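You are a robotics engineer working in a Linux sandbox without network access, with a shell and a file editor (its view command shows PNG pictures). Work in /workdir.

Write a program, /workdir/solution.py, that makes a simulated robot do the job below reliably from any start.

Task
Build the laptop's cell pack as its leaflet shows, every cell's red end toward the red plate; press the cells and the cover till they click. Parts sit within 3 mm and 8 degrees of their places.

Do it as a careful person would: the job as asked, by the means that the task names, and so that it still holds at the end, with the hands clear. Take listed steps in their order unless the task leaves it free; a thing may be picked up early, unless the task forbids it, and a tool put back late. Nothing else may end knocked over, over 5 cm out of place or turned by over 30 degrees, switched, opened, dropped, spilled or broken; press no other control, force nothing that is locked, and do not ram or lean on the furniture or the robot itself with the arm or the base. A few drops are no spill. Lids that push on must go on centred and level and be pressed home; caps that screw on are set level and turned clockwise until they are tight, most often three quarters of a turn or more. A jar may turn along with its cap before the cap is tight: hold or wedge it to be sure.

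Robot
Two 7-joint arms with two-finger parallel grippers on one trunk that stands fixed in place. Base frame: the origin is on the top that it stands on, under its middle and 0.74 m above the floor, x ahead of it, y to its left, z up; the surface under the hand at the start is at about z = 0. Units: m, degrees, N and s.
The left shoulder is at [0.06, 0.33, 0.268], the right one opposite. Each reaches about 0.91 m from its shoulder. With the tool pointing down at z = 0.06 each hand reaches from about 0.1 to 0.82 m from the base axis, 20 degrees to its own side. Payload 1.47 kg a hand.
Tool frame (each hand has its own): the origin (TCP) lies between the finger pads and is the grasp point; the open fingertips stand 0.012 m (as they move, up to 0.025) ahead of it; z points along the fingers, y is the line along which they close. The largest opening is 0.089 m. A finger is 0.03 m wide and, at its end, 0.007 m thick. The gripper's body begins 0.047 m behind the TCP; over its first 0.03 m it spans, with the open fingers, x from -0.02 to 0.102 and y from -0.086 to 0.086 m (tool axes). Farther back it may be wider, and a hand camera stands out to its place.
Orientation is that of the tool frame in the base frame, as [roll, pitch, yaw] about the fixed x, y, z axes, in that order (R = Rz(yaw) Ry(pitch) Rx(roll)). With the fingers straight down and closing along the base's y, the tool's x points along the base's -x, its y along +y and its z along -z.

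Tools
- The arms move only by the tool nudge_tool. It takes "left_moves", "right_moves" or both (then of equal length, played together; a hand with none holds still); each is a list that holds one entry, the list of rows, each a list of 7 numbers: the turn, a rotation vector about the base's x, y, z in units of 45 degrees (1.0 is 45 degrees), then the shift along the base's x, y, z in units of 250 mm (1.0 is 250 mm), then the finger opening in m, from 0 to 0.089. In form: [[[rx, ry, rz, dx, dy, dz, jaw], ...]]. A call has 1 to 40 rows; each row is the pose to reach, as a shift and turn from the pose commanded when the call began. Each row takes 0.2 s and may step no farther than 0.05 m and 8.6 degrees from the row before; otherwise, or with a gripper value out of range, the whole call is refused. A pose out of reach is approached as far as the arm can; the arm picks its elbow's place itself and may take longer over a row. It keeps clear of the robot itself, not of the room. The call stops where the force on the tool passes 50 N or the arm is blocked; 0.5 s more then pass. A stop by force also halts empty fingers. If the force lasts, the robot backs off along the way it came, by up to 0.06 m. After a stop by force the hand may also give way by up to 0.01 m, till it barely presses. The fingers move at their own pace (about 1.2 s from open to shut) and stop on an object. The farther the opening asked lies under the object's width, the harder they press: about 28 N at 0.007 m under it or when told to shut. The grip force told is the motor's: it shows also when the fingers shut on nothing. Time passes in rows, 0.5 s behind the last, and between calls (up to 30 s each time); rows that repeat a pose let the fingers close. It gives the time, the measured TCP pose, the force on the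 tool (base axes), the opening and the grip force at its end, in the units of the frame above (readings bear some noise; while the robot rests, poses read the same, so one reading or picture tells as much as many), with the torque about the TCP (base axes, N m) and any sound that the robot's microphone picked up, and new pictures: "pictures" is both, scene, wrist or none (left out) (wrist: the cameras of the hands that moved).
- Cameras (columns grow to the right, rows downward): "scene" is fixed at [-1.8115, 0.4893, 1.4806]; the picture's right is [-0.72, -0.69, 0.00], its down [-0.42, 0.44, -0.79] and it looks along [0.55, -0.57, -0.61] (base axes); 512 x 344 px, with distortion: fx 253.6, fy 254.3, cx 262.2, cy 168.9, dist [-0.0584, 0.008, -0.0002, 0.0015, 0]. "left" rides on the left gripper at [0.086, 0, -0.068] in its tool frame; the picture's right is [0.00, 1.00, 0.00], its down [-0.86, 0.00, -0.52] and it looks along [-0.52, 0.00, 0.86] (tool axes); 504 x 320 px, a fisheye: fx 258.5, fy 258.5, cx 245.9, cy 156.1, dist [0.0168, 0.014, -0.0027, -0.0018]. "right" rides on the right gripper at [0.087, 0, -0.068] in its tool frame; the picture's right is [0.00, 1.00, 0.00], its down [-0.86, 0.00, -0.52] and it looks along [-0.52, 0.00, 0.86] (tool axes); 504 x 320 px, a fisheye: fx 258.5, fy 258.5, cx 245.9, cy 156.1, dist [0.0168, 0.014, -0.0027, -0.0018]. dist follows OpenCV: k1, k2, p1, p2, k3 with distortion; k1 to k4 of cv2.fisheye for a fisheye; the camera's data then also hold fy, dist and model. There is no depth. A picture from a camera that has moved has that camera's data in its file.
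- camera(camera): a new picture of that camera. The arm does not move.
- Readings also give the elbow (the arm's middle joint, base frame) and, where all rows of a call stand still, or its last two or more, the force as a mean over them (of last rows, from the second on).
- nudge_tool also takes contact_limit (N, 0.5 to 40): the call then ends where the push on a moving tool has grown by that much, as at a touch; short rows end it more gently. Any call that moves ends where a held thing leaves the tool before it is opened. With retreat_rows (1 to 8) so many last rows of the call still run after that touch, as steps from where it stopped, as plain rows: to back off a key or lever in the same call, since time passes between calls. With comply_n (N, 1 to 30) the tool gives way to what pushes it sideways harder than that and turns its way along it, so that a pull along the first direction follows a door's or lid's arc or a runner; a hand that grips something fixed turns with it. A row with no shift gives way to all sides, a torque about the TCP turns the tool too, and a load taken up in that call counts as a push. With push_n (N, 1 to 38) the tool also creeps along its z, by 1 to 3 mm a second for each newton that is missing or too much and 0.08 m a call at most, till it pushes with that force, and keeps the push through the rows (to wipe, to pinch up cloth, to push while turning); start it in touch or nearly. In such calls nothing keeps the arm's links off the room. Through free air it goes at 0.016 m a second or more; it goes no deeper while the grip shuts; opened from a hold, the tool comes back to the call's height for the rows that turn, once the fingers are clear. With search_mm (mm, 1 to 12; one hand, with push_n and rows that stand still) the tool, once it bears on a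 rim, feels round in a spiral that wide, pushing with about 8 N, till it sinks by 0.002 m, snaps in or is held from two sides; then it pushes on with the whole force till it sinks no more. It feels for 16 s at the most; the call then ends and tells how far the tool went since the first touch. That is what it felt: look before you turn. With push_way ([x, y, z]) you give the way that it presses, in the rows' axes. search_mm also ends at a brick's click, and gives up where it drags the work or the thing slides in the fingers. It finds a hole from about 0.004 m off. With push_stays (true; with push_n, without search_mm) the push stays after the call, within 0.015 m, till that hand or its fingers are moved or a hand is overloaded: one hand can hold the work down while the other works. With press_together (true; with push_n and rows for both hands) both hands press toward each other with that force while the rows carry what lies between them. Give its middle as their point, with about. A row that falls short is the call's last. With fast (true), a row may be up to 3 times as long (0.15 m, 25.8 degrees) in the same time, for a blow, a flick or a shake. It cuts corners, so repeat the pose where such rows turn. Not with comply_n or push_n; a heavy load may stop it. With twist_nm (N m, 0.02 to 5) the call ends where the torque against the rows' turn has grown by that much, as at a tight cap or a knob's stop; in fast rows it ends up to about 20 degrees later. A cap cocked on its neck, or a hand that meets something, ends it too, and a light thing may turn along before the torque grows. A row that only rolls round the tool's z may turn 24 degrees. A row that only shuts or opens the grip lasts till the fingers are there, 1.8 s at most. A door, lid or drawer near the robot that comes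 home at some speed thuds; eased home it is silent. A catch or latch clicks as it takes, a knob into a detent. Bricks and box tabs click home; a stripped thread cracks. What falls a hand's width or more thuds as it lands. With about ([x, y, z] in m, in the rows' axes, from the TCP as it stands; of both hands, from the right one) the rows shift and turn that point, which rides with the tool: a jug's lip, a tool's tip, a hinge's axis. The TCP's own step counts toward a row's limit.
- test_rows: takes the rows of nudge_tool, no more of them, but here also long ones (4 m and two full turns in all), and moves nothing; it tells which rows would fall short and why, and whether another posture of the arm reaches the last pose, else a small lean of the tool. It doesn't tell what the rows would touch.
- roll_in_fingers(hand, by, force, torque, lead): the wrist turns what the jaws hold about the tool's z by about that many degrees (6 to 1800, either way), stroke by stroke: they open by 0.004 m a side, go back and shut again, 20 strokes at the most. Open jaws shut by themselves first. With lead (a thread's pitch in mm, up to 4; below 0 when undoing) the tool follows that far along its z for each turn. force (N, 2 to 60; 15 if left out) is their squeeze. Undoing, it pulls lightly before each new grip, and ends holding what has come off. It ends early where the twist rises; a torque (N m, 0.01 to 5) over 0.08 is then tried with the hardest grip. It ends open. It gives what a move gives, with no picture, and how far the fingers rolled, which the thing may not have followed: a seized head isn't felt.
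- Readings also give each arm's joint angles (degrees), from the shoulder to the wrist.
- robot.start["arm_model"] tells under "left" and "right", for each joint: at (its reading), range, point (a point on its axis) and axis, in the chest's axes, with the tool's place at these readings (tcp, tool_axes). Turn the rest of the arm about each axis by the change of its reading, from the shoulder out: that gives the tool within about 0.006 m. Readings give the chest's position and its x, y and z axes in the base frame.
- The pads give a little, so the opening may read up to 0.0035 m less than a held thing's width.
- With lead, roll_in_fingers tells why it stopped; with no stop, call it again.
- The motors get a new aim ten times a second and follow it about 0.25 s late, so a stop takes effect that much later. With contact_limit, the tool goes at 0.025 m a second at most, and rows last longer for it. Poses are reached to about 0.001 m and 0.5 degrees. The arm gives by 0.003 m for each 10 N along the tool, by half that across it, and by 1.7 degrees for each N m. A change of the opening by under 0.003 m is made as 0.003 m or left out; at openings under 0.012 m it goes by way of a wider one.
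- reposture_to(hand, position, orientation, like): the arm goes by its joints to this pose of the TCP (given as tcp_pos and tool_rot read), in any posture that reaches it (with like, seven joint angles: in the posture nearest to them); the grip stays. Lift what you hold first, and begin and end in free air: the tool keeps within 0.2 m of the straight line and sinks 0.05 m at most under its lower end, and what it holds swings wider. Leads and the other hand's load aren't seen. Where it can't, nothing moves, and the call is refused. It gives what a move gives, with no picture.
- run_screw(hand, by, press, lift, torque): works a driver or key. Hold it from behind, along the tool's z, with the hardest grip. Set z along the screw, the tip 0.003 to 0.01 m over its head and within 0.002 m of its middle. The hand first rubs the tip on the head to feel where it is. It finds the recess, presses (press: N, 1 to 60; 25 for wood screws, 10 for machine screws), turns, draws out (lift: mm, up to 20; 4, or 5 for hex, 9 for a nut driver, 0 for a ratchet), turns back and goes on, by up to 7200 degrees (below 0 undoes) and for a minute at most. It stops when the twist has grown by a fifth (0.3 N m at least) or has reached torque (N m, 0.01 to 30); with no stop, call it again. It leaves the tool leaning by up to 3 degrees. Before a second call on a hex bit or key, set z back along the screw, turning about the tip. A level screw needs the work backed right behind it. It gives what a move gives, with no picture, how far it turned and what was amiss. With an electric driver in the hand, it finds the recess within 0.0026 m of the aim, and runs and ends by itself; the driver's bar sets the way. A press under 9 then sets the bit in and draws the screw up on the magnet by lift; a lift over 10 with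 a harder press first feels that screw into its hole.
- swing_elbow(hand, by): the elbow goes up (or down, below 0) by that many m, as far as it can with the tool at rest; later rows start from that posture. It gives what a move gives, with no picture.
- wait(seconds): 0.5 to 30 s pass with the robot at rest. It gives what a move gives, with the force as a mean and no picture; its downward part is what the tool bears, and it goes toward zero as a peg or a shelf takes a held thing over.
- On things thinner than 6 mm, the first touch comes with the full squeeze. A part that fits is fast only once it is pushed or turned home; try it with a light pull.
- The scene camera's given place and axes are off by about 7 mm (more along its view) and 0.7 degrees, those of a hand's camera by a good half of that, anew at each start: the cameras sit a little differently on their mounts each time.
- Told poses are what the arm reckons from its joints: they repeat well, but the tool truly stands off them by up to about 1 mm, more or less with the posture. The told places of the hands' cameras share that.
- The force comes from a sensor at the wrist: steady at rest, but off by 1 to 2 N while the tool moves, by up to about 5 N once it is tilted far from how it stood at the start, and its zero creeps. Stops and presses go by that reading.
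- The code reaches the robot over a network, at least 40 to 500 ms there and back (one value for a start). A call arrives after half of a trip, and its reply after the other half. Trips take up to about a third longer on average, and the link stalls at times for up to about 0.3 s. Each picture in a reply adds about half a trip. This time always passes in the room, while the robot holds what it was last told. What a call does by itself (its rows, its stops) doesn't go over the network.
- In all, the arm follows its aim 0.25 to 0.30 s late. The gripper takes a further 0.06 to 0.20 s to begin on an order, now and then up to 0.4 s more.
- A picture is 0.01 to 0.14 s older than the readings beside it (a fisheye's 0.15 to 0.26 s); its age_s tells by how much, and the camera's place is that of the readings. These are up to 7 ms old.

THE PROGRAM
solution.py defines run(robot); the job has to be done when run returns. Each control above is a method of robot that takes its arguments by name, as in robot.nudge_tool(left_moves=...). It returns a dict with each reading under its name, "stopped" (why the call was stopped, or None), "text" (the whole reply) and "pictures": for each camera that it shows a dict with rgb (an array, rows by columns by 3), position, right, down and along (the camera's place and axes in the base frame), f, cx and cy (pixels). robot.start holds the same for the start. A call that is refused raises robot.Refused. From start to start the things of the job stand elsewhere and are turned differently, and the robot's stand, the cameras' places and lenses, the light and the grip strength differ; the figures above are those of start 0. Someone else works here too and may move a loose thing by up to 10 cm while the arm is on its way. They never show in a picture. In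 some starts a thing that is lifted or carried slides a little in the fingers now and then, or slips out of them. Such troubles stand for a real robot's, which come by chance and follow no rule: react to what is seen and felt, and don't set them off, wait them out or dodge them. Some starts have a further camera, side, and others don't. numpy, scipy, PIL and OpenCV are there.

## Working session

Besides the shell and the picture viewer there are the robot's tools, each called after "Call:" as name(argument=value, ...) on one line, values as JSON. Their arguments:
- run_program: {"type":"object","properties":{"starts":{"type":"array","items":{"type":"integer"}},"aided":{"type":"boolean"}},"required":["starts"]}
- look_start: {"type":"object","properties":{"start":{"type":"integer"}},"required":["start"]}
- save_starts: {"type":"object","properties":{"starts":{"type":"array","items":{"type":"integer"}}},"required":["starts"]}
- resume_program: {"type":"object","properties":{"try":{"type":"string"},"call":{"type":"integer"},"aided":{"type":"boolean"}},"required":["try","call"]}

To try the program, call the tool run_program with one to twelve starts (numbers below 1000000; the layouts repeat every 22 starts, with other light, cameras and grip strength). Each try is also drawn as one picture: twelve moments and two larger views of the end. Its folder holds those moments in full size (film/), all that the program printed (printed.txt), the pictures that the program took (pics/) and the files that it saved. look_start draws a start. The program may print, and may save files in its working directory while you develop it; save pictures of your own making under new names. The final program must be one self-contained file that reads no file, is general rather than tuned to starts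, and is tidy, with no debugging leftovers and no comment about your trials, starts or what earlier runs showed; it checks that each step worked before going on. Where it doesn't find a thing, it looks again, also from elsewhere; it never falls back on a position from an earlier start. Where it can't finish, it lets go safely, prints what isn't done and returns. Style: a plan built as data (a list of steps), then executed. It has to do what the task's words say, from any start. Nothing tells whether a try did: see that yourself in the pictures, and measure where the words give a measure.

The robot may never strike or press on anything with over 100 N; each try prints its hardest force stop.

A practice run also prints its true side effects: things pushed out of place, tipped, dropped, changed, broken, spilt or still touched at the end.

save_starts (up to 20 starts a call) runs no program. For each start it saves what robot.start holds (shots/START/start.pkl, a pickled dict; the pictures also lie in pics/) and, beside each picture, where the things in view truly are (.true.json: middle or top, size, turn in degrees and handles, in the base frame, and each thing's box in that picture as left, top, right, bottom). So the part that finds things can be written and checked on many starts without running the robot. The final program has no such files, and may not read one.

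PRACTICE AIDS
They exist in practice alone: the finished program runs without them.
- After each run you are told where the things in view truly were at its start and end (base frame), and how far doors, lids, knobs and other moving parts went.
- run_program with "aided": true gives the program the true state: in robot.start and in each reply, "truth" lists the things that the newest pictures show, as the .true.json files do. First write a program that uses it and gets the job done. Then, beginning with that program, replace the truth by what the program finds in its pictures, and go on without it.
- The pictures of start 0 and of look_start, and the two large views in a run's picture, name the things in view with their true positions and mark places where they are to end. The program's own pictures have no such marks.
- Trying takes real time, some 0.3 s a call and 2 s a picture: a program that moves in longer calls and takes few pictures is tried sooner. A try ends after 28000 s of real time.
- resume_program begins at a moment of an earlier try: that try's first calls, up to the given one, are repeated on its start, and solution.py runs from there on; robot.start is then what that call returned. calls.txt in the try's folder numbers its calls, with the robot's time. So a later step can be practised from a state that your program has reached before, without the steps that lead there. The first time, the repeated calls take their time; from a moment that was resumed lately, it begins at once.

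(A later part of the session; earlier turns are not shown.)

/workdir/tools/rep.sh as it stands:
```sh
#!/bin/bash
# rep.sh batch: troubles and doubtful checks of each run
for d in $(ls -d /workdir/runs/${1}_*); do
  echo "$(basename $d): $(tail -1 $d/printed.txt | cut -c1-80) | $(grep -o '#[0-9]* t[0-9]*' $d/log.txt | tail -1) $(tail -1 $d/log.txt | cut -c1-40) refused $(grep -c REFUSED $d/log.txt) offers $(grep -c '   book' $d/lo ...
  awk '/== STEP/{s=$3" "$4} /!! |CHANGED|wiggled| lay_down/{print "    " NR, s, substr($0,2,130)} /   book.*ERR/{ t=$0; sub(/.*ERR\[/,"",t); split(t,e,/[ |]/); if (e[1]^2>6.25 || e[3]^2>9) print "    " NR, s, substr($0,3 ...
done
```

```bash
cd /workdir && ls runs | tail -5 && tools/rep.sh 034 60
```

```text
033_start7
034_start18
034_start19
034_start20
034_start21
034_start18: Not done: first white plate, second white plate, guard board | #678 t1226 cpu 197 refused 2 offers 5
    77 red plate ! DROP red plate 3 (314.8 295.8 140.6|7.4)
    80 red plate ! advance : the red plate has slipped out
    97 red plate ! stray red plate lying (225.8 318.8 10.6|-48.5) t24 raw z11.7 ERR[-1.22 -0.16  0.57] tilt74
    112 red plate ! STOP 78 stopped in row 1 (right hand): the held thing left the tool; the commanded pose is now the measured one
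    130 red plate ! stray red plate lying (222.1 315.3 9.1|-58.8) t23 raw z10.3 ERR[-0.91  0.34  0.14] tilt72
    131 red plate ! take : the red plate is not between the fingers
    148 red plate lay_down
    169 red plate ! stray red plate lying (443.1 108.8 1.7|-88.2) t2 raw z1.1 ERR[ 0.12  0.78 -0.27] tilt90
    189 red plate lay_down
    213 red plate ! stray red plate standing (443.5 108.4 8.9|-90.4) t1 raw z7.3 
    267 black plate ! DROP black plate 2 (264.0 434.9 93.3|0.0)
    270 black plate ! advance : the black plate has slipped out
    287 black plate ! stray black plate lying (256.8 457.1 1.6|179.7) t1 raw z3.0 ERR[-0.18  0.07 -0.42] tilt90
    301 black plate lay_down
    323 black plate ! stray black plate lying (444.5 275.9 1.5|90.0) t0 raw z3.4 ERR[ 0.51 -0.14 -0.5 ] tilt90
    337 black plate ! STOP 242 stopped in row 2 (left hand): the held thing left the tool; the commanded pose is now the measured one
    338 black plate ! move : the left hand was stopped in row 2 (left hand): the held thing left the tool; the commanded pose is now the me
    356 black plate ! stray black plate lying (422.6 275.2 1.8|89.3) t1 raw z2.6 ERR[-0.36 -0.81 -0.18] tilt90
    377 black plate lay_down
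    402 black plate ! stray black plate standing (445.0 276.5 8.9|-89.9) t1 raw z10.9 ERR[ 0.97 -0.53 -0.09] tilt0
    475 first white ! DROP first white plate 1 (337.2 352.7 104.0|8.0)
    478 first white ! advance : the white plate has slipped out
    495 first white ! stray white plate lying (311.4 377.9 15.5|-145.4) t35 raw z16.1 ERR[-0.55 -0.13  1.48] tilt99
    509 first white lay_down
    531 first white ! stray white plate lying (442.8 275.4 2.1|89.7) t3 raw z4.1 ERR[-0.19 -0.57  0.13] tilt90
    543 first white ! STOP 390 stopped in row 1 (left hand): the held thing left the tool; the commanded pose is now the measured one
    560 first white ! stray white plate lying (450.3 275.0 1.8|91.1) t3 raw z4.1 ERR[-0.71 -0.99 -0.15] tilt90
    561 first white ! take : the white plate is not between the fingers
    581 first white lay_down
    630 first white ! STOP 454 stopped (left hand): the held thing left the tool; the commanded pose is now the measured one
    631 first white ! travel : the left arm was stopped on its way: stopped (left hand): the held thing left the tool; the commanded pose i
    655 first white ! stray white plate lying (261.5 338.3 12.6|-149.4) t1 raw z14.7 ERR[-0.46  0.27 -0.42] tilt90
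    669 first white lay_down
    690 first white ! stray white plate lying (457.7 278.6 2.4|-90.2) t5 raw z3.7 ERR[-0.3   0.6   0.41] tilt90
    701 first white ! take : the fingers do not get down beside the white plate
    713 first white ! take : the fingers do not get down beside the white plate
    728 first white lay_down
    749 first white ! stray white plate lying (445.2 276.0 3.9|90.1) t15 raw z6.0 ERR[ 0.23  0.01 -0.09] tilt105
    760 first white ! take : the fingers do not get down beside the white plate
    772 first white ! take : the fingers do not get down beside the white plate
    787 first white lay_down
    810 first white ! stray white plate lying (440.8 275.8 4.3|-90.6) t18 raw z6.4 ERR[-1.16 -0.17  0.29] tilt105
    821 first white ! take : the fingers do not get down beside the white plate
    833 first white ! take : the fingers do not get down beside the white plate
    848 first white lay_down
    869 first white ! stray white plate lying (454.3 276.2 4.1|90.1) t17 raw z6.0 ERR[0.34 0.18 2.05] tilt90
    880 first white ! take : the fingers do not get down beside the white plate
    892 first white ! take : the fingers do not get down beside the white plate
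    907 first white lay_down
    928 first white ! stray white plate lying (451.6 275.5 4.6|90.3) t21 raw z5.2 ERR[-0.41 -0.49  0.63] tilt109
    939 first white ! take : the fingers do not get down beside the white plate
    951 first white ! take : the fingers do not get down beside the white plate
034_start19: Not done: guard board | #810 t1572 cpu 174 refused 1 offers 9
    78 red plate ! DROP red plate 0 (368.2 144.8 90.3|-4.4)
    81 red plate ! advance : the red plate has slipped out
    98 red plate ! stray red plate lying (393.1 136.6 6.1|-131.6) t4 raw z6.1 ERR[ 0.09 -1.36 -0.92] tilt90
    110 red plate ! STOP 76 stopped in row 1 (left hand): the held thing left the tool; the commanded pose is now the measured one
    127 red plate ! stray red plate lying (399.1 132.0 5.3|56.5) t10 raw z4.7 ERR[ 0.08 -0.96  0.28] tilt101
    128 red plate ! take : the red plate is not between the fingers
    156 red plate ! stray red plate standing (402.3 131.1 8.9|-123.6) t1 raw z8.5 ERR[-0.74 -0.88 -0.13] tilt180
    157 red plate ! take : the red plate is not between the fingers
    209 black plate ! DROP black plate 3 (274.7 -13.4 108.7|-179.7)
    212 black plate ! advance : the black plate has slipped out
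    229 black plate ! stray black plate standing (274.4 -13.2 9.9|-1.4) t3 raw z7.5 ERR[-0.59  0.76  0.95] tilt0
    280 first white ! DROP first white plate 3 (291.5 -116.4 110.8|179.3)
    283 first white ! advance : the white plate has slipped out
    300 first white ! stray white plate standing (285.1 -109.6 23.4|-175.8) t15 raw z23.4 ERR[-1.93  1.41  2.44] tilt3
    322 first white ! stray white plate standing (285.4 -106.9 22.5|-176.3) t35 raw z22.5 ERR[-1.58  4.12  1.49] tilt3
    323 first white ! take : the white plate is not where it was
    343 first white  book white plate ERR[2.6 -0.0 2.8|179.6] tilt2
    406 second white ! DROP second white plate 0 (370.3 186.5 85.9|-6.8)
    409 second white ! advance : the white plate has slipped out
    427 second white ! stray white plate standing (339.9 195.8 13.1|176.2) t1 raw z13.4 ERR[-0.11 -1.19 -0.88] tilt0
    489 guard board ! DROP guard board 0 (365.3 -347.0 109.4|108.9)
    492 guard board ! advance : the guard board has slipped out
    509 guard board ! stray guard board inverted (376.3 -353.9 13.1|111.1) t1 raw z13.1 ERR[ 0.31 -0.86 -0.9 ] tilt0
    523 guard board lay_down
    548 guard board ! stray guard board lying (176.1 -137.9 1.4|91.3) t1 raw z1.1 ERR[-0.89 -0.86  0.42] tilt90
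    568 guard board lay_down
    592 guard board ! stray guard board lying (182.4 -138.9 1.4|-88.3) t1 raw z1.5 ERR[-0.6  -0.91  0.45] tilt90
    615 guard board ! travel : the left arm does not get to its posture
    623 guard board ! stray guard board lying (130.4 -177.2 1.8|-89.3) t4 raw z0.3 ERR[-1.61 -0.23  0.76] tilt90
    624 guard board ! take : the guard board is not between the fingers
    645 guard board lay_down
    669 guard board ! stray guard board inverted (169.7 -138.2 9.5|91.5) t3 raw z10.1 ERR[-2.27 -0.19  0.52] tilt180
    683 guard board lay_down
    706 guard board ! stray guard board lying (176.1 -136.4 1.3|91.3) t1 raw z0.4 ERR[-0.92 -0.43  0.33] tilt90
    734 guard board ! stray guard board lying (177.9 -136.8 1.1|91.1) t1 raw z0.5 ERR[-1.15 -0.82  0.15] tilt90
    735 guard board ! take : the guard board is not between the fingers
    752 guard board ! STOP 524 stopped (left hand): the held thing left the tool; the commanded pose is now the measured one
    753 guard board ! travel : the left arm was stopped on its way: stopped (left hand): the held thing left the tool; the commanded pose i
    770 guard board ! stray guard board inverted (231.5 -136.1 7.5|-88.3) t44 raw z6.1 ERR[-0.5  -1.13  0.47] tilt135
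    798 guard board ! stray guard board lying (226.7 -136.2 1.6|91.8) t2 raw z1.8 ERR[-1.34 -0.23  0.65] tilt90
    799 guard board ! take : the guard board is not between the fingers
    824 guard board ! draw_out : the shell is not where it was
    840 guard board ! STOP 582 stopped in row 1 (left hand): the held thing left the tool; the commanded pose is now the measured one
    841 guard board ! move : the left hand was stopped in row 1 (left hand): the held thing left the tool; the commanded pose is now the me
    859 guard board ! stray guard board lying (221.5 -137.1 1.7|91.2) t1 raw z1.0 ERR[-0.49 -0.07  0.74] tilt90
    871 guard board ! STOP 603 stopped in row 1 (left hand): the force on the tool passed its limit at 50 N (the readings are from after the stop); th
    888 guard board ! stray guard board lying (216.5 -136.9 1.6|90.2) t1 raw z1.8 ERR[-0.46  0.06  0.63] tilt90
    889 guard board ! take : the guard board is not between the fingers
    902 guard board ! STOP 624 stopped in row 3 (left hand): the held thing left the tool; the commanded pose is now the measured one
    903 guard board ! move : the left hand was stopped in row 3 (left hand): the held thing left the tool; the commanded pose is now the me
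    921 guard board ! stray guard board lying (215.3 -136.9 1.2|89.4) t0 raw z1.5 ERR[-0.67 -0.93  0.22] tilt90
    933 guard board ! STOP 645 stopped in row 1 (left hand): the held thing left the tool; the commanded pose is now the measured one
    951 guard board ! stray guard board lying (215.0 -137.1 1.6|89.3) t1 raw z1.1 ERR[-0.01 -0.1   0.55] tilt90
    952 guard board ! take : the guard board is not between the fingers
    964 guard board ! STOP 666 stopped in row 1 (left hand): the force on the tool passed its limit at 50 N (the readings are from after the stop); th
    967 guard board ! move : the left hand falls short
    996 guard board ! stray guard board lying (208.7 -138.8 1.4|87.1) t1 raw z1.7 ERR[-1.32 -0.78  0.36] tilt90
    997 guard board ! take : the guard board is not where it was
    1009 guard board ! STOP 696 stopped in row 1 (left hand): the held thing left the tool; the commanded pose is now the measured one
    1026 guard board ! stray guard board lying (204.6 -139.2 1.4|86.9) t1 raw z1.2 ERR[-1.41 -0.21  0.39] tilt90
034_start20: Not done: red plate, black plate, first white plate, second white plate, guard b | #272 t564 cpu 114 refused 0 offers 0
    76 red plate ! DROP red plate 1 (334.7 -60.6 106.6|-10.9)
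    79 red plate ! advance : the red plate has slipped out
    97 red plate ! stray red plate lying (302.2 -74.9 2.0|-28.3) t3 raw z1.6 ERR[-0.79  0.09 -0.01] tilt90
    113 red plate ! STOP 78 stopped (left hand): the held thing left the tool; the commanded pose is now the measured one
    114 red plate ! travel : the left arm was stopped on its way: stopped (left hand): the held thing left the tool; the commanded pose i
    131 red plate ! stray red plate lying (199.6 137.7 1.5|68.5) t0 raw z1.9 ERR[-0.35 -0.26 -0.46] tilt90
    145 red plate ! take : the fingers do not get down beside the red plate
    157 red plate ! take : the fingers do not get down beside the red plate
    169 red plate ! take : the fingers do not get down beside the red plate
    181 red plate ! take : the fingers do not get down beside the red plate
    199 red plate lay_down
    201 red plate ! STOP 135 stopped (left hand): the held thing left the tool; the commanded pose is now the measured one
    202 red plate ! travel : the left arm was stopped on its way: stopped (left hand): the held thing left the tool; the commanded pose i
    219 red plate ! stray red plate standing (299.1 49.6 8.6|-162.1) t39 raw z6.4 ERR[-0.93 -0.4   1.63] tilt41
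    231 red plate ! take : the fingers do not get down beside the red plate
    243 red plate ! take : the fingers do not get down beside the red plate
    257 red plate ! take : the fingers do not get down beside the red plate
    269 red plate ! take : the fingers do not get down beside the red plate
    284 red plate ! take : the fingers do not get down beside the red plate
    296 red plate ! take : the fingers do not get down beside the red plate
    308 red plate ! take : the fingers do not get down beside the red plate
    334 red plate ! stray red plate lying (299.9 50.8 2.1|24.9) t4 raw z1.9 ERR[-0.11 -0.21  0.07] tilt90
    335 red plate ! take : the red plate is not where it was
    350 red plate ! stray red plate lying (300.3 50.9 2.2|25.2) t4 raw z2.2 ERR[ 0.28 -0.08  0.22] tilt90
    351 red plate ! fetch : no hand can bring the red plate to its seat
    366 red plate ! stray red plate lying (300.1 50.6 2.1|25.0) t5 raw z1.4 ERR[ 0.14 -0.43  0.13] tilt90
    367 red plate ! fetch : no hand can bring the red plate to its seat
    382 red plate ! stray red plate lying (300.1 50.7 1.6|25.0) t1 raw z1.9 ERR[ 0.05 -0.27 -0.41] tilt90
    383 red plate ! fetch : no hand can bring the red plate to its seat
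    398 red plate ! stray red plate lying (299.9 50.4 2.1|-155.2) t4 raw z2.0 ERR[-0.05 -0.59  0.12] tilt90
    399 red plate ! fetch : no hand can bring the red plate to its seat
    414 red plate ! stray red plate lying (300.1 50.5 2.2|-155.1) t5 raw z2.0 ERR[ 0.13 -0.47  0.22] tilt90
    415 red plate ! fetch : no hand can bring the red plate to its seat
034_start21: Not done: guard board | #757 t1473 cpu 164 refused 2 offers 4
    76 red plate ! DROP red plate 1 (368.2 181.1 123.0|-21.8)
    79 red plate ! advance : the red plate has slipped out
    96 red plate ! stray red plate lying (377.9 189.6 6.6|-179.2) t7 raw z8.0 ERR[-0.12 -0.37 -0.43] tilt90
    110 red plate lay_down
    131 red plate ! stray red plate lying (317.8 14.6 1.8|103.0) t1 raw z2.0 ERR[-0.23  0.56 -0.2 ] tilt90
    151 red plate lay_down
    176 red plate ! stray red plate standing (318.1 14.4 9.4|102.7) t1 raw z8.4 ERR[0.1  0.38 0.35] tilt0
    230 black plate ! DROP black plate 3 (315.1 -124.7 117.7|-17.8)
    233 black plate ! advance : the black plate has slipped out
    250 black plate ! stray black plate standing (309.4 -121.0 10.3|160.4) t4 raw z7.7 ERR[0.36 0.98 1.31] tilt0
    300 first white ! DROP first white plate 0 (379.4 130.2 97.4|-2.8)
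    303 first white ! advance : the white plate has slipped out
    320 first white ! stray white plate standing (406.8 128.1 15.5|-3.2) t17 raw z15.8 ERR[-0.21  1.06 -0.55] tilt19
    371 second white ! DROP second white plate 3 (310.5 -50.3 107.8|-138.8)
    374 second white ! advance : the white plate has slipped out
    391 second white ! stray white plate standing (316.1 -50.4 8.9|-138.7) t1 raw z9.4 ERR[ 0.14  0.59 -0.14] tilt0
    455 guard board ! DROP guard board 1 (328.9 -181.3 112.9|25.3)
    458 guard board ! advance : the guard board has slipped out
    475 guard board ! stray guard board lying (354.4 -194.2 4.9|158.0) t8 raw z5.5 ERR[ 0.38  0.77 -0.1 ] tilt100
    489 guard board lay_down
    510 guard board ! stray guard board lying (465.4 -194.6 1.6|-77.2) t2 raw z1.8 ERR[ 1.38 -0.64  0.59] tilt90
    524 guard board ! STOP 366 stopped in row 2 (right hand): the held thing left the tool; the commanded pose is now the measured one
    525 guard board ! move : the right hand was stopped in row 2 (right hand): the held thing left the tool; the commanded pose is now the 
    535 guard board ! travel : the right arm does not get to its posture
    544 guard board ! stray guard board lying (421.3 -204.9 1.5|101.1) t3 raw z1.1 ERR[1.31 0.11 0.52] tilt90
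    561 guard board ! STOP 391 stopped (right hand): the held thing left the tool; the commanded pose is now the measured one
    562 guard board ! travel : the right arm was stopped on its way: stopped (right hand): the held thing left the tool; the commanded pose
    579 guard board ! stray guard board lying (337.3 -240.7 8.3|-63.6) t8 raw z5.4 ERR[1.34 0.3  3.34] tilt84
    608 guard board ! stray guard board lying (327.5 -245.7 3.9|-73.3) t7 raw z4.9 ERR[ 0.46  0.3  -0.07] tilt84
    609 guard board ! take : the guard board is not between the fingers
    630 guard board lay_down
    655 guard board ! stray guard board inverted (465.6 -194.9 9.4|-76.8) t1 raw z9.8 ERR[1.62 0.08 0.39] tilt0
    669 guard board lay_down
    693 guard board ! stray guard board lying (459.3 -196.2 1.8|103.5) t3 raw z1.2 ERR[ 1.3  -0.2   0.84] tilt90
    705 guard board ! STOP 497 stopped in row 1 (right hand): the held thing left the tool; the commanded pose is now the measured one
    722 guard board ! stray guard board lying (463.7 -195.7 1.6|103.5) t2 raw z1.9 ERR[ 0.68 -0.71  0.63] tilt90
    723 guard board ! take : the guard board is not between the fingers
    735 guard board ! STOP 517 stopped in row 1 (right hand): the held thing left the tool; the commanded pose is now the measured one
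    752 guard board ! stray guard board lying (471.7 -193.4 1.6|103.7) t2 raw z1.2 ERR[ 0.67 -0.44  0.59] tilt90
    753 guard board ! take : the guard board is not between the fingers
    765 guard board ! STOP 537 stopped in row 1 (right hand): the force on the tool passed its limit at 50 N (the readings are from after the stop); t
    782 guard board ! stray guard board lying (477.0 -192.8 1.6|103.9) t2 raw z1.2 ERR[ 0.99 -0.78  0.58] tilt90
    783 guard board ! take : the guard board is not between the fingers
    795 guard board ! STOP 557 stopped in row 1 (right hand): the force on the tool passed its limit at 50 N (the readings are from after the stop); t
    812 guard board ! stray guard board lying (480.9 -191.8 1.6|103.4) t2 raw z1.2 ERR[ 0.87 -0.77  0.58] tilt90
    813 guard board ! take : the guard board is not between the fingers
    826 guard board ! STOP 578 stopped in row 3 (right hand): the held thing left the tool; the commanded pose is now the measured one
    827 guard board ! move : the right hand was stopped in row 3 (right hand): the held thing left the tool; the commanded pose is now the 
    846 guard board ! stray guard board lying (484.6 -191.3 1.6|103.7) t3 raw z1.4 ERR[ 0.57 -0.3   0.64] tilt90
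    858 guard board ! STOP 600 stopped in row 1 (right hand): the held thing left the tool; the commanded pose is now the measured one
    876 guard board ! stray guard board lying (491.8 -189.8 1.5|104.7) t2 raw z1.1 ERR[ 0.83 -0.79  0.53] tilt90
    877 guard board ! take : the guard board is not between the fingers
    889 guard board ! STOP 621 stopped in row 1 (right hand): the force on the tool passed its limit at 50 N (the readings are from after the stop); t
    902 guard board ! STOP 631 stopped (right hand): the force on the tool passed its limit at 50 N (the readings are from after the stop); the comman
    903 guard board ! travel : the right arm was stopped on its way: stopped (right hand): the force on the tool passed its limit at 50 N (
    907 guard board ! stray guard board lying (498.4 -187.5 1.2|104.0) t0 raw z1.4 ERR[ 1.35 -0.48  0.22] tilt90
    908 guard board ! take : the guard board is not between the fingers
    920 guard board ! STOP 640 stopped in row 1 (right hand): the held thing left the tool; the commanded pose is now the measured one
    933 guard board ! STOP 650 stopped (right hand): the force on the tool passed its limit at 50 N (the readings are from after the stop); the comman
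    934 guard board ! travel : the right arm was stopped on its way: stopped (right hand): the force on the tool passed its limit at 50 N (
```

```bash
cd /workdir && f=runs/034_start18/log.txt; sed -n '98,113p;132,147p;170,190p;324,338p;532,544p;691,727p' $f | cut -c1-170
```

```text
== STEP red plate cpu 36
 take red plate (225.8 318.8 10.6|-48.5) right grasp (7.2 7.6 23.1|-5.3) lean -15 18 open 26 cost 0.6 2.1 []
  #69 t159 rep l J[  43  -56  -44  131  -41   96 -122] off 1 -> [332.7 497.6 303.1] g88.8 F[ 0.2 -0.1 -0.1]  
  #70 t161 rep l J[  20  -46  -41   88  -35  125 -124] off 0 -> [143.2 639.6 499.8] g88.8 F[ 0.2 -0.2  0.1]  
  #71 t163 rep r J[ 53  13  -1  79  -7  88 124] off 6 -> [414.1  76.5 363.9] g88.8 F[-0.2  0.4 -0.3]  
  #72 t165 rep r J[ 73  47   5  68  -4  65 126] off 1 -> [226.7 318.9 106.2] g88.8 F[-0.2 -0.2 -0.6]  
  #73 t168 nud r d[0. 0. 0.] r0.0 n1 -> [225.2 318.6 106.1] g25.7 F[-0.3 -0.3 -0.7]  
  #74 t169 nud r d[0. 0. 0.] r0.0 n1 PIC28 -> [225.3 318.5 106.1] g25.7 F[-0.3 -0.6 -0.3]  
   track red plate True (226.4 318.8 10.8|-48.0) p-16.4 ERR[0.0 -0.3 1.0|42.0] tilt74 0.97
  #75 t170 nud r d[  0.4    0.01 -37.72] r0.5 n4 PIC29 -> [226.4 318.7  67.9] g25.7 F[-0.1  0.2 -0.8]  
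   track red plate True (226.6 318.7 10.9|-48.0) p-16.4 ERR[0.2 -0.3 1.0|42.0] tilt74 0.93
  #76 t171 nud r d[  0.15  -0.1  -11.99] r0.1 n1 -> [226.7 319.4  57.5] g25.7 F[ 0.   0.  -0.3]  
  #77 t175 nud r d[  0.     0.   -22.61] r0.0 n16 lim2 -> [226.5 318.8  37.3] g25.7 F[-0.6 -0.2  0.2]  STOP stopped in row 16 (right hand): the force on the tool changed 
  #78 t177 nud r d[0. 0. 0.] r0.0 n1 -> [226.2 319.5  39.1] g5.9 F[-0.5 -0.4  0.4]  STOP stopped in row 1 (right hand): the held thing left the tool; the commanded pose i
!! STOP 78 stopped in row 1 (right hand): the held thing left the tool; the commanded pose is now the measured one
  #79 t178 nud r d[0. 0. 0.] r0.0 n1 -> [226.5 319.6  39.3] g25.9 F[-0.1  0.  -0.3]  
== STEP red plate cpu 43
 take red plate (222.1 315.3 9.1|-58.8) right grasp (13.1 4.8 22.8|-4.2) lean -11 12 open 26 cost 1.8 2.0 []
  #93 t204 rep l J[  44  -58  -45  132  -41   98 -130] off 0 -> [322.4 495.8 298.2] g88.8 F[ 0.1  0.  -0.3]  
  #94 t206 rep l J[  20  -46  -41   88  -35  124 -130] off 1 -> [142.8 639.7 499.9] g88.8 F[0.4 0.  0. ]  
  #95 t208 rep r J[ 62   8 -10  87  -8  81 133] off 1 -> [414.4  70.7 356.4] g25.9 F[-0.4 -0.3 -1.2]  
  #96 t210 rep r J[ 76  40   2  83  -9  53 141] off 1 -> [223.3 306.  105.1] g25.9 F[-0.4 -0.6 -1.3]  
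  #97 t211 nud r d[0. 0. 0.] r0.0 n1 -> [223.1 305.9 104.9] g25.9 F[ 0.1 -0.2 -1.1]  
  #98 t212 nud r d[0. 0. 0.] r0.0 n1 PIC34 -> [223.2 305.8 104.9] g25.9 F[ 0.2 -0.1 -1.1]  
   track red plate True (222.8 314.9 9.4|-58.5) p-12.0 ERR[0.1 -0.1 0.5|31.5] tilt72 0.98
  #99 t213 nud r d[  0.76  -0.17 -37.69] r0.4 n4 PIC35 -> [224.  306.   67.2] g25.9 F[-0.2 -0.6 -0.8]  
   track red plate True (222.8 314.9 9.4|-58.6) p-12.0 ERR[0.1 -0.0 0.5|31.4] tilt72 0.98
  #100 t214 nud r d[  0.03  -0.01 -12.01] r0.1 n1 -> [224.1 306.4  55.4] g25.9 F[ 0.1 -0.4 -1.2]  
  #101 t218 nud r d[  0.   0. -22.] r0.0 n15 lim2 -> [223.9 306.5  34.9] g25.9 F[-0.3 -0.6 -0.4]  STOP stopped in row 15 (right hand): the force on the tool changed by as
  #102 t219 nud r d[0. 0. 0.] r0.0 n1 -> [224.2 306.7  35.8] g17.5 F[0.9 0.4 0.6]  
  #103 t220 nud r d[ 0.  0. 15.] r0.0 n3 -> [224.2 305.7  50.4] g17.5 F[-0.2  0.  -0.8]  
  #104 t221 nud r d[ 0.2  -0.08 54.84] r0.2 n2 -> [224.4 306.5 104.7] g17.5 F[ 0.2 -0.3 -0.7]  
== STEP red plate cpu 52
 take red plate (443.1 108.8 1.7|-88.2) right grasp (-0.0 0.8 22.8|-180.0) lean -0 -2 open 26 cost 0.0 0.6 []
  #122 t257 rep r J[ 46  30   3  99  -2  51 -42] off 2 -> [443.2 108.9  94.3] g88.3 F[-0.4 -0.4 -0.9]  
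  #123 t258 nud r d[0. 0. 0.] r0.0 n1 -> [443.1 108.9  94.4] g25.7 F[-0.4 -0.3 -0.8]  
  #124 t259 nud r d[0. 0. 0.] r0.0 n1 PIC41 -> [443.1 108.9  94.4] g25.7 F[-0.3 -0.5 -0.9]  
   track red plate True (443.2 108.0 1.7|-88.3) p0.0 ERR[-0.0 0.2 -0.3|179.7] tilt90 1.00
  #125 t261 nud r d[  0.05  -0.74 -38.02] r0.1 n4 PIC42 -> [443.4 107.6  56.8] g25.7 F[-0.2 -0.7 -1.1]  
   track red plate True (443.3 108.1 1.6|-88.3) p0.0 ERR[-0.1 0.3 -0.4|179.7] tilt90 0.98
  #126 t262 nud r d[  0.12   0.09 -12.06] r0.1 n1 -> [444.  108.2  44.5] g25.7 F[ 0.3 -0.5 -1.2]  
  #127 t265 nud r d[ -0.   0. -22.] r0.0 n15 lim2 -> [443.2 108.3  25.2] g25.7 F[-0.3 -0.5 -0.5]  STOP stopped in row 15 (right hand): the force on the tool changed by as
  #128 t267 nud r d[0. 0. 0.] r0.0 n1 -> [443.2 108.3  25.4] g17.5 F[-0.3 -0.2 -0.4]  
  #129 t268 nud r d[ 0.  0. 15.] r0.0 n3 -> [443.  107.8  40.7] g17.5 F[-0.4 -0.5 -0.7]  
  #130 t269 nud r d[ 0.1  -0.17 54.22] r0.1 n2 -> [443.  107.7  94.2] g17.5 F[-0.4 -0.8 -1.1]  
 upend
  #131 t271 rep r J[ 49  28   1 100 -19  70 -67] off 2 -> [434.7  10.6 103.1] g17.5 F[ 0.2  0.6 -0.8]  
  #132 t273 rep r J[ 49  28  -6 111 -45  97 -96] off 2 -> [ 452.  -218.5  153.1] g17.5 F[ 0.1  1.7 -1.2]  
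  #133 t274 rep r J[  50   28  -16  121  -70  124 -126] off 2 -> [ 450.4 -330.3  300.4] g17.5 F[ 0.9  2.8 -1.9]  
  #134 t275 nud r d[0. 0. 0.] r0.0 n1 -> [ 450.4 -330.1  300.2] g23.5 F[ 0.9  2.8 -2. ]  
  #135 t277 nud r d[0. 0. 0.] r0.0 n1 -> [ 450.4 -330.1  300.1] g2.7 F[ 1.   2.9 -1.8]  
 lay_down
  #136 t282 rep r J[ 53  23 -13 110 -38  89   1] off 0 -> [ 460.2 -191.5  162.1] g2.7 F[-0.2  1.  -1.1]  
== STEP black plate cpu 74
 take black plate (444.5 275.9 1.5|90.0) left grasp (0.1 0.1 23.0|180.0) lean 0 -0 open 26 cost 0.0 0.4 []
  #234 t448 rep l J[ 95 -33 -86 141 -45  51 -49] off 2 -> [444.2 276.1  94.4] g88.3 F[ 0.3 -0.2  0.2]  
  #235 t450 nud l d[0. 0. 0.] r0.0 n1 -> [444.2 276.1  94.4] g25.9 F[ 0.3 -0.2  0.2]  
  #236 t451 nud l d[0. 0. 0.] r0.0 n1 PIC67 -> [444.2 276.1  94.4] g25.9 F[ 0.3 -0.2  0.2]  
   track black plate True (444.0 276.2 1.5|89.8) p-0.1 ERR[0.2 0.0 -0.5|179.8] tilt90 1.00
  #237 t452 nud l d[ -0.55   0.33 -37.98] r0.2 n4 PIC68 -> [444.1 276.9  56.4] g25.9 F[ 0.2 -0.5  0. ]  
   track black plate True (444.0 276.3 1.6|89.9) p-0.1 ERR[0.3 -0.0 -0.4|179.9] tilt90 1.00
  #238 t453 nud l d[  0.09   0.12 -11.95] r0.1 n1 -> [444.6 276.8  44.8] g25.9 F[ 0.1 -0.2  0.3]  
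  #239 t457 nud l d[  0.   0. -22.] r0.0 n15 lim2 -> [444.4 276.6  25.1] g25.9 F[ 0.2 -0.4  0.3]  STOP stopped in row 15 (left hand): the force on the tool changed by as 
  #240 t458 nud l d[0. 0. 0.] r0.0 n1 -> [444.4 276.6  25.3] g17.5 F[-0.1 -0.6  0.8]  
  #241 t459 nud l d[ 0.  0. 15.] r0.0 n3 -> [444.  276.6  40.7] g17.5 F[ 0.2 -0.4 -0.1]  
  #242 t460 nud l d[-0.35 -0.28 54.47] r0.1 n2 -> [443.2 276.2  95. ] g5.9 F[ 0.5 -0.3  0.1]  STOP stopped in row 2 (left hand): the held thing left the tool; the command
!! STOP 242 stopped in row 2 (left hand): the held thing left the tool; the commanded pose is now the measured one
!! TROUBLE in move : the left hand was stopped in row 2 (left hand): the held thing left the tool; the commanded pose is now the measured one
== STEP first white plate cpu 99
 take white plate (442.8 275.4 2.1|89.7) left grasp (-0.3 1.0 22.3|-180.0) lean -1 -3 open 26 cost 0.0 0.7 []
  #384 t687 rep l J[ 16  -3  -8 145  -1  38 -81] off 1 -> [442.2 276.1  94. ] g88.3 F[ 0.2 -0.2 -0.1]  
  #385 t689 nud l d[0. 0. 0.] r0.0 n1 -> [442.2 275.   94.2] g25.7 F[ 0.3 -0.4 -0.2]  
  #386 t690 nud l d[0. 0. 0.] r0.0 n1 PIC103 -> [442.3 275.   94.2] g25.7 F[ 0.3 -0.4 -0.2]  
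   track white plate True (443.1 276.2 2.1|89.8) p0.8 ERR[0.2 -0.1 0.1|-0.2] tilt90 1.00
  #387 t692 nud l d[  0.29   0.81 -38.04] r0.1 n4 PIC104 -> [443.  276.2  56.8] g25.7 F[ 0.2 -0.2 -0.1]  
   track white plate True (443.2 276.5 2.1|89.8) p0.8 ERR[0.5 -0.2 0.1|-0.2] tilt90 1.00
  #388 t692 nud l d[  0.12   0.23 -12.01] r0.0 n1 -> [442.7 276.6  44.9] g25.7 F[0.2 0.1 0.2]  
  #389 t696 nud l d[  0.   0. -22.] r0.0 n15 lim2 -> [443.3 276.1  25.5] g25.7 F[ 0.5 -0.6  0.2]  STOP stopped in row 15 (left hand): the force on the tool changed by as 
  #390 t698 nud l d[0. 0. 0.] r0.0 n1 -> [444.8 276.2  27.9] g6.7 F[-0.1 -0.2  1. ]  STOP stopped in row 1 (left hand): the held thing left the tool; the commanded pose i
!! STOP 390 stopped in row 1 (left hand): the held thing left the tool; the commanded pose is now the measured one
  #391 t699 nud l d[0. 0. 0.] r0.0 n1 -> [444.8 276.2  27.9] g25.9 F[0.  0.1 0. ]  
== STEP first white plate cpu 125
 take white plate (457.7 278.6 2.4|-90.2) left grasp (-0.2 2.0 22.0|-179.9) lean -1 -5 open 26 cost 0.0 0.6 []
  #501 t883 rep l J[ -7   0  15 142   0  39  98] off 5 -> [457.9 278.   94. ] g88.8 F[0.3 0.2 0. ]  
  #502 t885 nud l d[0. 0. 0.] r0.0 n1 -> [457.4 278.4  94.5] g25.9 F[0.2 0.1 0.3]  
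  #503 t886 nud l d[0. 0. 0.] r0.0 n1 PIC133 -> [457.4 278.5  94.5] g25.9 F[0.1 0.2 0.2]  
   track white plate True (457.6 277.7 2.4|-90.3) p0.6 ERR[0.2 -0.3 0.4|-0.3] tilt90 1.00
  #504 t888 nud l d[ -0.07  -0.85 -38.03] r0.1 n4 PIC134 -> [456.8 277.6  56.6] g25.9 F[ 0.3 -0.1  0.1]  
   track white plate True (457.7 277.7 2.4|-90.2) p0.6 ERR[0.3 -0.3 0.4|-0.2] tilt90 0.98
  #505 t888 nud l d[  0.19  -0.08 -12.02] r0.0 n1 -> [457.8 277.4  44.8] g25.9 F[0.1 0.1 0.3]  
  #506 t892 nud l d[  0.   0. -22.] r0.0 n15 lim2 -> [457.9 277.1  28.1] g25.9 F[-0.1  0.1  1. ]  STOP stopped in row 13 (left hand): the force on the tool changed by as 
!! TROUBLE in take : the fingers do not get down beside the white plate
  #507 t893 nud l d[ 0.   0.  71.9] r0.0 n3 -> [456.9 277.7 100. ] g25.9 F[0.7 0.  0.1]  
== STEP first white plate cpu 129
 take white plate (457.7 277.7 2.4|-90.2) left grasp (-0.2 2.0 22.0|0.1) lean 1 5 open 26 cost 0.0 1.2 []
  #508 t901 rep l J[  0   0   7 142   0  38 -83] off 2 -> [457.6 277.2  94.4] g25.9 F[0.1 0.  0.3]  
  #509 t902 nud l d[0. 0. 0.] r0.0 n1 -> [457.6 277.2  94.5] g25.9 F[0.1 0.  0.3]  
  #510 t902 nud l d[0. 0. 0.] r0.0 n1 PIC135 -> [457.6 277.2  94.5] g25.9 F[0.1 0.1 0.3]  
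   track white plate True (457.8 278.9 2.4|-90.2) p0.6 ERR[-0.9 -0.2 0.4|-0.2] tilt90 0.96
  #511 t904 nud l d[  0.13   1.26 -38.  ] r0.1 n4 PIC136 -> [457.2 279.   56.5] g25.9 F[0.3 0.  0.2]  
   track white plate True (457.8 279.0 2.3|-90.2) p0.6 ERR[-1.0 -0.1 0.3|-0.2] tilt90 0.93
  #512 t905 nud l d[  0.02   0.11 -12.04] r0.0 n1 -> [457.9 279.2  44.8] g25.9 F[0.3 0.  0.4]  
  #513 t908 nud l d[  0.   0. -22.] r0.0 n15 lim2 -> [457.7 278.9  28.1] g25.9 F[ 0.  -0.1  1. ]  STOP stopped in row 14 (left hand): the force on the tool changed by as 
!! TROUBLE in take : the fingers do not get down beside the white plate
  #514 t909 nud l d[ 0.   0.  71.9] r0.0 n3 -> [457.6 279.   99.8] g25.9 F[0.4 0.2 0.2]  
== STEP first white plate cpu 133
 take white plate (457.8 279.0 2.3|-90.2) left grasp (-0.2 1.8 20.1|90.0) lean -5 1 open 55 cost 1.0 1.7 []
  #515 t916 rep l J[  0   0   8 142   0  38   7] off 5 -> [457.6 279.4  92.2] g25.9 F[0.3 0.  0.2]  
  #516 t917 nud l d[0. 0. 0.] r0.0 n1 -> [457.6 279.4  92.2] g55.1 F[0.3 0.  0.2]  
  #517 t918 nud l d[0. 0. 0.] r0.0 n1 PIC137 -> [457.6 279.4  92.2] g55.1 F[0.4 0.2 0.3]  
   track white plate True (457.7 278.2 2.3|-90.5) p0.6 ERR[-0.2 -0.3 0.4|-0.5] tilt90 1.00
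  #518 t920 nud l d[ -0.16  -0.88 -38.  ] r0.3 n4 PIC138 -> [457.1 278.7  54.6] g55.1 F[0.5 0.  0. ]  
   track white plate True (457.6 278.3 2.5|-90.6) p0.6 ERR[-0.3 -0.3 0.5|-0.6] tilt90 1.00
  #519 t921 nud l d[ -0.07   0.1  -11.86] r0.1 n1 -> [457.5 278.6  42.9] g55.1 F[0.5 0.1 0.3]  
  #520 t924 nud l d[  0.   0. -22.] r0.0 n15 lim2 -> [457.4 278.1  22. ] g55.1 F[-0.2  0.4  1.1]  STOP stopped in row 15 (left hand): the force on the tool changed by as 
  #521 t926 nud l d[0. 0. 0.] r0.0 n1 -> [457.7 277.8  23.5] g46.7 F[-0.3 -0.2  3.3]  
  #522 t927 nud l d[ 0.  0. 15.] r0.0 n3 -> [456.7 278.6  37.1] g46.7 F[0.6 0.  0.2]  
  #523 t928 nud l d[ 0.21  0.15 55.69] r0.2 n2 -> [457.3 278.3  92.3] g46.7 F[0.4 0.1 0. ]  
```

```bash
cd /workdir && f=runs/034_start20/log.txt; sed -n '98,114p;132,202p' $f | cut -c1-170
```

```text
== STEP red plate cpu 33
 take red plate (302.2 -74.9 2.0|-28.3) left grasp (0.2 1.0 22.5|-0.0) lean -0 3 open 26 cost 0.0 0.4 []
  #69 t158 rep l J[ 55  12   4 127  -1  42  32] off 2 -> [302.4 -74.9  94.6] g88.8 F[-0.6  0.   0.2]  
  #70 t160 nud l d[0. 0. 0.] r0.0 n1 -> [302.1 -74.8  94.5] g25.5 F[-0.5 -0.1  0.1]  
  #71 t161 nud l d[0. 0. 0.] r0.0 n1 PIC26 -> [302.1 -74.8  94.5] g25.5 F[-0.4  0.   0.2]  
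   track red plate True (302.1 -75.0 2.0|-28.4) p-0.5 ERR[-0.8 -0.4 -0.0|-106.4] tilt90 1.00
  #72 t163 nud l d[ -0.11  -0.04 -38.02] r0.1 n4 PIC27 -> [301.7 -74.5  56.5] g25.5 F[-0.4  0.1  0.2]  
   track red plate True (302.0 -75.0 1.9|-28.5) p-0.5 ERR[-0.9 -0.4 -0.0|-106.5] tilt90 0.99
  #73 t164 nud l d[ -0.12   0.   -12.04] r0.1 n1 -> [301.8 -74.1  44.8] g25.5 F[-0.4  0.1  0. ]  
  #74 t168 nud l d[  0.    -0.16 -22.  ] r0.0 n15 lim2 -> [301.9 -75.   25.1] g25.5 F[-0.8  0.2  0.7]  STOP stopped in row 15 (left hand): the force on the tool changed b
  #75 t169 nud l d[0. 0. 0.] r0.0 n1 -> [302.  -75.   25.3] g17.7 F[-0.2 -0.1  0.6]  
  #76 t170 nud l d[ 0.  0. 15.] r0.0 n3 -> [301.6 -74.6  39.9] g17.7 F[-0.5 -0.2  0. ]  
  #77 t171 nud l d[ 0.08  0.04 54.34] r0.2 n2 -> [301.7 -74.5  95.1] g17.3 F[-0.3 -0.1  0. ]  
 upend
  #78 t174 rep l J[ 54   8  12 131 -18  76  44] off 3 -> [238.4  78.3 103.6] g7.1 F[-0.6  0.3  1.2]  STOP stopped (left hand): the held thing left the tool; the commanded
!! STOP 78 stopped (left hand): the held thing left the tool; the commanded pose is now the measured one
!! TROUBLE in travel : the left arm was stopped on its way: stopped (left hand): the held thing left the tool; the commanded pose is now the measured one
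== STEP red plate cpu 40
 take red plate (199.6 137.7 1.5|68.5) right grasp (0.1 0.0 23.0|-0.0) lean -0 0 open 26 cost 0.0 0.9 []
  #92 t200 rep l J[ 25 -31  12 129  14  80 155] off 1 -> [293.4  91.6 327.5] g88.3 F[-0.6 -0.1 -0.1]  
  #93 t203 rep l J[ 12 -22 -17  91  -7 110 149] off 0 -> [369.5 411.2 499.8] g88.3 F[-0.4 -0.1  0. ]  
  #94 t205 rep r J[ 36 -16 -11 124 -17  68  13] off 1 -> [ 459.3 -203.5  290.7] g88.8 F[ 0.  -0.9  0.2]  
  #95 t206 rep r J[ 58  14  16 123  -6  43   9] off 1 -> [198.6 135.7  93.5] g88.8 F[-0.5 -0.6  0. ]  
  #96 t209 nud r d[0. 0. 0.] r0.0 n1 -> [199.6 137.7  94.9] g26.0 F[-0.3 -0.4  0.2]  
  #97 t210 nud r d[0. 0. 0.] r0.0 n1 PIC33 -> [199.6 137.5  94.8] g26.0 F[-0.3 -0.4  0.1]  
   track red plate True (199.5 137.6 1.5|68.4) p-0.3 ERR[-0.5 0.3 -0.5|-81.6] tilt90 0.99
  #98 t211 nud r d[  0.24   0.8  -37.71] r0.2 n4 PIC34 -> [200.2 138.8  56.4] g26.0 F[-0.1 -0.5  0.2]  
   track red plate True (199.4 137.6 1.5|68.4) p-0.3 ERR[-0.6 0.4 -0.5|-81.6] tilt90 0.99
  #99 t212 nud r d[ -0.15  -0.51 -12.04] r0.1 n1 -> [199.4 138.4  45. ] g26.0 F[-0.1 -0.6  0. ]  
  #100 t216 nud r d[  0.    -0.11 -22.  ] r0.0 n15 lim2 -> [200.  137.4  29.9] g26.0 F[-0.2 -1.   1.1]  STOP stopped in row 12 (right hand): the force on the tool changed
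!! TROUBLE in take : the fingers do not get down beside the red plate
  #101 t217 nud r d[ 0.   0.  70.1] r0.0 n3 -> [198.9 137.6 100.6] g26.0 F[ 0.  -0.6  0.1]  
== STEP red plate cpu 44
 take red plate (199.4 137.6 1.5|68.4) right grasp (0.1 0.1 23.0|180.0) lean 0 -0 open 26 cost 0.0 1.3 []
  #102 t224 rep r J[  22   24   54  122  -26   47 -156] off 1 -> [199.4 138.   94.3] g26.0 F[-0.1 -0.7  0. ]  
  #103 t225 nud r d[0. 0. 0.] r0.0 n1 -> [199.4 138.   94.3] g26.0 F[-0.3 -0.6  0. ]  
  #104 t226 nud r d[0. 0. 0.] r0.0 n1 PIC35 -> [199.4 138.   94.3] g26.0 F[-0.2 -0.6  0.1]  
   track red plate True (199.3 138.0 1.5|68.5) p-0.3 ERR[-0.3 0.7 -0.5|-81.5] tilt90 1.00
  #105 t228 nud r d[ -0.1    0.39 -38.02] r0.1 n4 PIC36 -> [199.4 138.1  56.8] g26.0 F[-0.3 -0.5  0.1]  
   track red plate True (199.5 138.0 1.4|68.8) p-0.3 ERR[-0.2 0.5 -0.6|-81.2] tilt90 0.99
  #106 t229 nud r d[  0.17   0.02 -12.03] r0.3 n1 -> [199.5 138.2  44.5] g26.0 F[-0.1 -0.6  0.3]  
  #107 t232 nud r d[  0.   0. -22.] r0.0 n15 lim2 -> [199.7 138.2  30.2] g26.0 F[-0.1 -0.4  0.3]  STOP stopped in row 13 (right hand): the force on the tool changed by as
!! TROUBLE in take : the fingers do not get down beside the red plate
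  #108 t234 nud r d[ 0.   0.  69.8] r0.0 n3 -> [199.5 137.6  99.7] g26.0 F[ 0.2 -0.5 -0.5]  
== STEP red plate cpu 48
 take red plate (199.5 138.0 1.4|68.8) right grasp (0.1 0.0 21.1|90.0) lean -0 -0 open 55 cost 1.0 1.5 []
  #109 t240 rep r J[ 26  21  49 122 -23  45 -69] off 1 -> [199.8 138.1  92.6] g26.0 F[-0.5 -0.6  0.2]  
  #110 t242 nud r d[0. 0. 0.] r0.0 n1 -> [199.6 138.   92.5] g55.2 F[-0.2 -0.7  0.1]  
  #111 t243 nud r d[0. 0. 0.] r0.0 n1 PIC37 -> [199.6 138.   92.5] g55.2 F[-0.3 -0.8  0.1]  
   track red plate True (199.4 137.7 1.4|68.6) p-0.3 ERR[-0.5 0.5 -0.6|-81.4] tilt90 1.00
  #112 t244 nud r d[ -0.1   -0.27 -37.99] r0.2 n4 PIC38 -> [199.  137.8  54.2] g55.2 F[-0.2 -0.2 -0.2]  
   track red plate True (199.6 137.8 1.6|68.6) p-0.3 ERR[-0.3 0.3 -0.4|-81.4] tilt90 0.89
  #113 t246 nud r d[  0.2    0.08 -11.87] r0.0 n1 -> [198.8 138.1  42.5] g55.2 F[-0.1 -0.7  0.1]  
  #114 t249 nud r d[  0.06   0.   -22.  ] r0.0 n15 lim2 -> [199.7 137.6  26.9] g55.2 F[-0.6 -1.5  3. ]  STOP stopped in row 13 (right hand): the force on the tool changed
!! TROUBLE in take : the fingers do not get down beside the red plate
  #115 t250 nud r d[ 0.   0.  73.1] r0.0 n3 -> [199.  137.3  99.6] g55.2 F[ 0.1 -0.6 -0.4]  
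== STEP red plate cpu 52
 take red plate (199.6 137.8 1.6|68.6) right grasp (0.1 0.0 20.9|-90.0) lean 0 0 open 55 cost 1.0 2.1 []
  #116 t259 rep r J[ 36  18  39 123 -16  44 106] off 3 -> [199.4 137.5  92.2] g55.2 F[-0.1 -0.5  0. ]  
  #117 t260 nud r d[0. 0. 0.] r0.0 n1 -> [199.5 137.7  92.5] g55.2 F[-0.1 -0.5 -0.1]  
  #118 t260 nud r d[0. 0. 0.] r0.0 n1 PIC39 -> [199.5 137.7  92.4] g55.2 F[ 0.  -0.4 -0.1]  
   track red plate True (199.6 137.6 1.6|68.7) p-0.3 ERR[-0.5 0.3 -0.4|-81.3] tilt90 1.00
  #119 t262 nud r d[ -0.01  -0.23 -37.99] r0.1 n4 PIC40 -> [199.4 137.3  54. ] g55.2 F[-0.1 -0.6 -0.1]  
   track red plate True (199.5 137.6 1.7|68.7) p-0.3 ERR[-0.5 0.3 -0.3|-81.3] tilt90 0.99
  #120 t263 nud r d[ -0.03   0.05 -11.89] r0.0 n1 -> [199.1 137.7  43. ] g55.2 F[ 0.1 -0.6  0.2]  
  #121 t266 nud r d[  0.   0. -22.] r0.0 n15 lim2 -> [199.8 137.7  27. ] g55.2 F[ 0.  -0.3 -0.1]  STOP stopped in row 13 (right hand): the force on the tool changed by as
!! TROUBLE in take : the fingers do not get down beside the red plate
  #122 t268 nud r d[ 0.  0. 73.] r0.0 n3 -> [199.2 137.4  99.8] g55.2 F[ 0.  -0.3  0.1]  
== STEP red plate cpu 57
 take red plate (199.5 137.6 1.7|68.7) left grasp (-6.2 0.1 25.9|0.0) lean 15 0 open 26 cost 1.5 3.1 []
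  #123 t276 rep r J[ 36  -8  12 125 -12  65 105] off 2 -> [373.  -41.6 235.4] g55.2 F[ 0.  -0.7  0. ]  
  #124 t277 rep r J[ 35 -32 -15 127  -8  84 104] off 4 -> [ 369.  -246.9  339.5] g55.2 F[ 0.1 -0.7 -0.1]  
  #125 t279 rep l J[ 38 -24  -9 127 -10  82 146] off 0 -> [373.7 201.  299.1] g88.3 F[-0.5  0.2  0.4]  
  #126 t281 rep l J[ 61 -26   3 164 -12  53 141] off 3 -> [196.9 132.5  98.4] g88.3 F[-0.5  0.   0.5]  
  #127 t283 nud l d[0. 0. 0.] r0.0 n1 -> [197.1 132.6  98.4] g26.0 F[-0.4  0.1  0.4]  
  #128 t284 nud l d[0. 0. 0.] r0.0 n1 PIC41 -> [197.1 132.6  98.4] g26.0 F[-0.4  0.1  0.5]  
   track red plate True (199.4 137.7 1.7|68.3) p-0.3 ERR[-0.5 0.4 -0.3|-81.7] tilt90 0.98
  #129 t286 nud l d[ -0.16  -0.09 -38.17] r0.4 n4 PIC42 -> [197.2 131.7  59.6] g26.0 F[-0.6  0.3  0.2]  
   track red plate True (199.5 137.5 1.7|68.2) p-0.3 ERR[-0.6 0.3 -0.3|-81.8] tilt90 0.97
  #130 t287 nud l d[  0.05  -0.16 -12.02] r0.1 n1 -> [197.6 131.   47.6] g26.0 F[-0.6  0.2  0.3]  
  #131 t291 nud l d[  0.   0. -22.] r0.0 n15 lim2 -> [197.5 130.9  28.6] g26.0 F[-0.5  0.2  0.3]  STOP stopped in row 15 (left hand): the force on the tool changed by as 
  #132 t292 nud l d[0. 0. 0.] r0.0 n1 -> [197.6 130.8  28.6] g17.7 F[-0.5  0.2  0.4]  
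  #133 t294 nud l d[ 0.  0. 15.] r0.0 n3 -> [197.1 131.3  43.3] g17.7 F[-0.7  0.3  0. ]  
  #134 t295 nud l d[-0.39  0.75 53.91] r0.2 n2 -> [196.7 132.4  96.8] g17.7 F[-0.6  0.   0. ]  
 lay_down
  #135 t299 rep l J[ 46 -17   8 159 -17  29  61] off 159 -> [283.9  56.4 112.6] g6.0 F[-0.4  0.2 -0.6]  STOP stopped (left hand): the held thing left the tool; the comman
!! STOP 135 stopped (left hand): the held thing left the tool; the commanded pose is now the measured one
!! TROUBLE in travel : the left arm was stopped on its way: stopped (left hand): the held thing left the tool; the commanded pose is now the measured one
```

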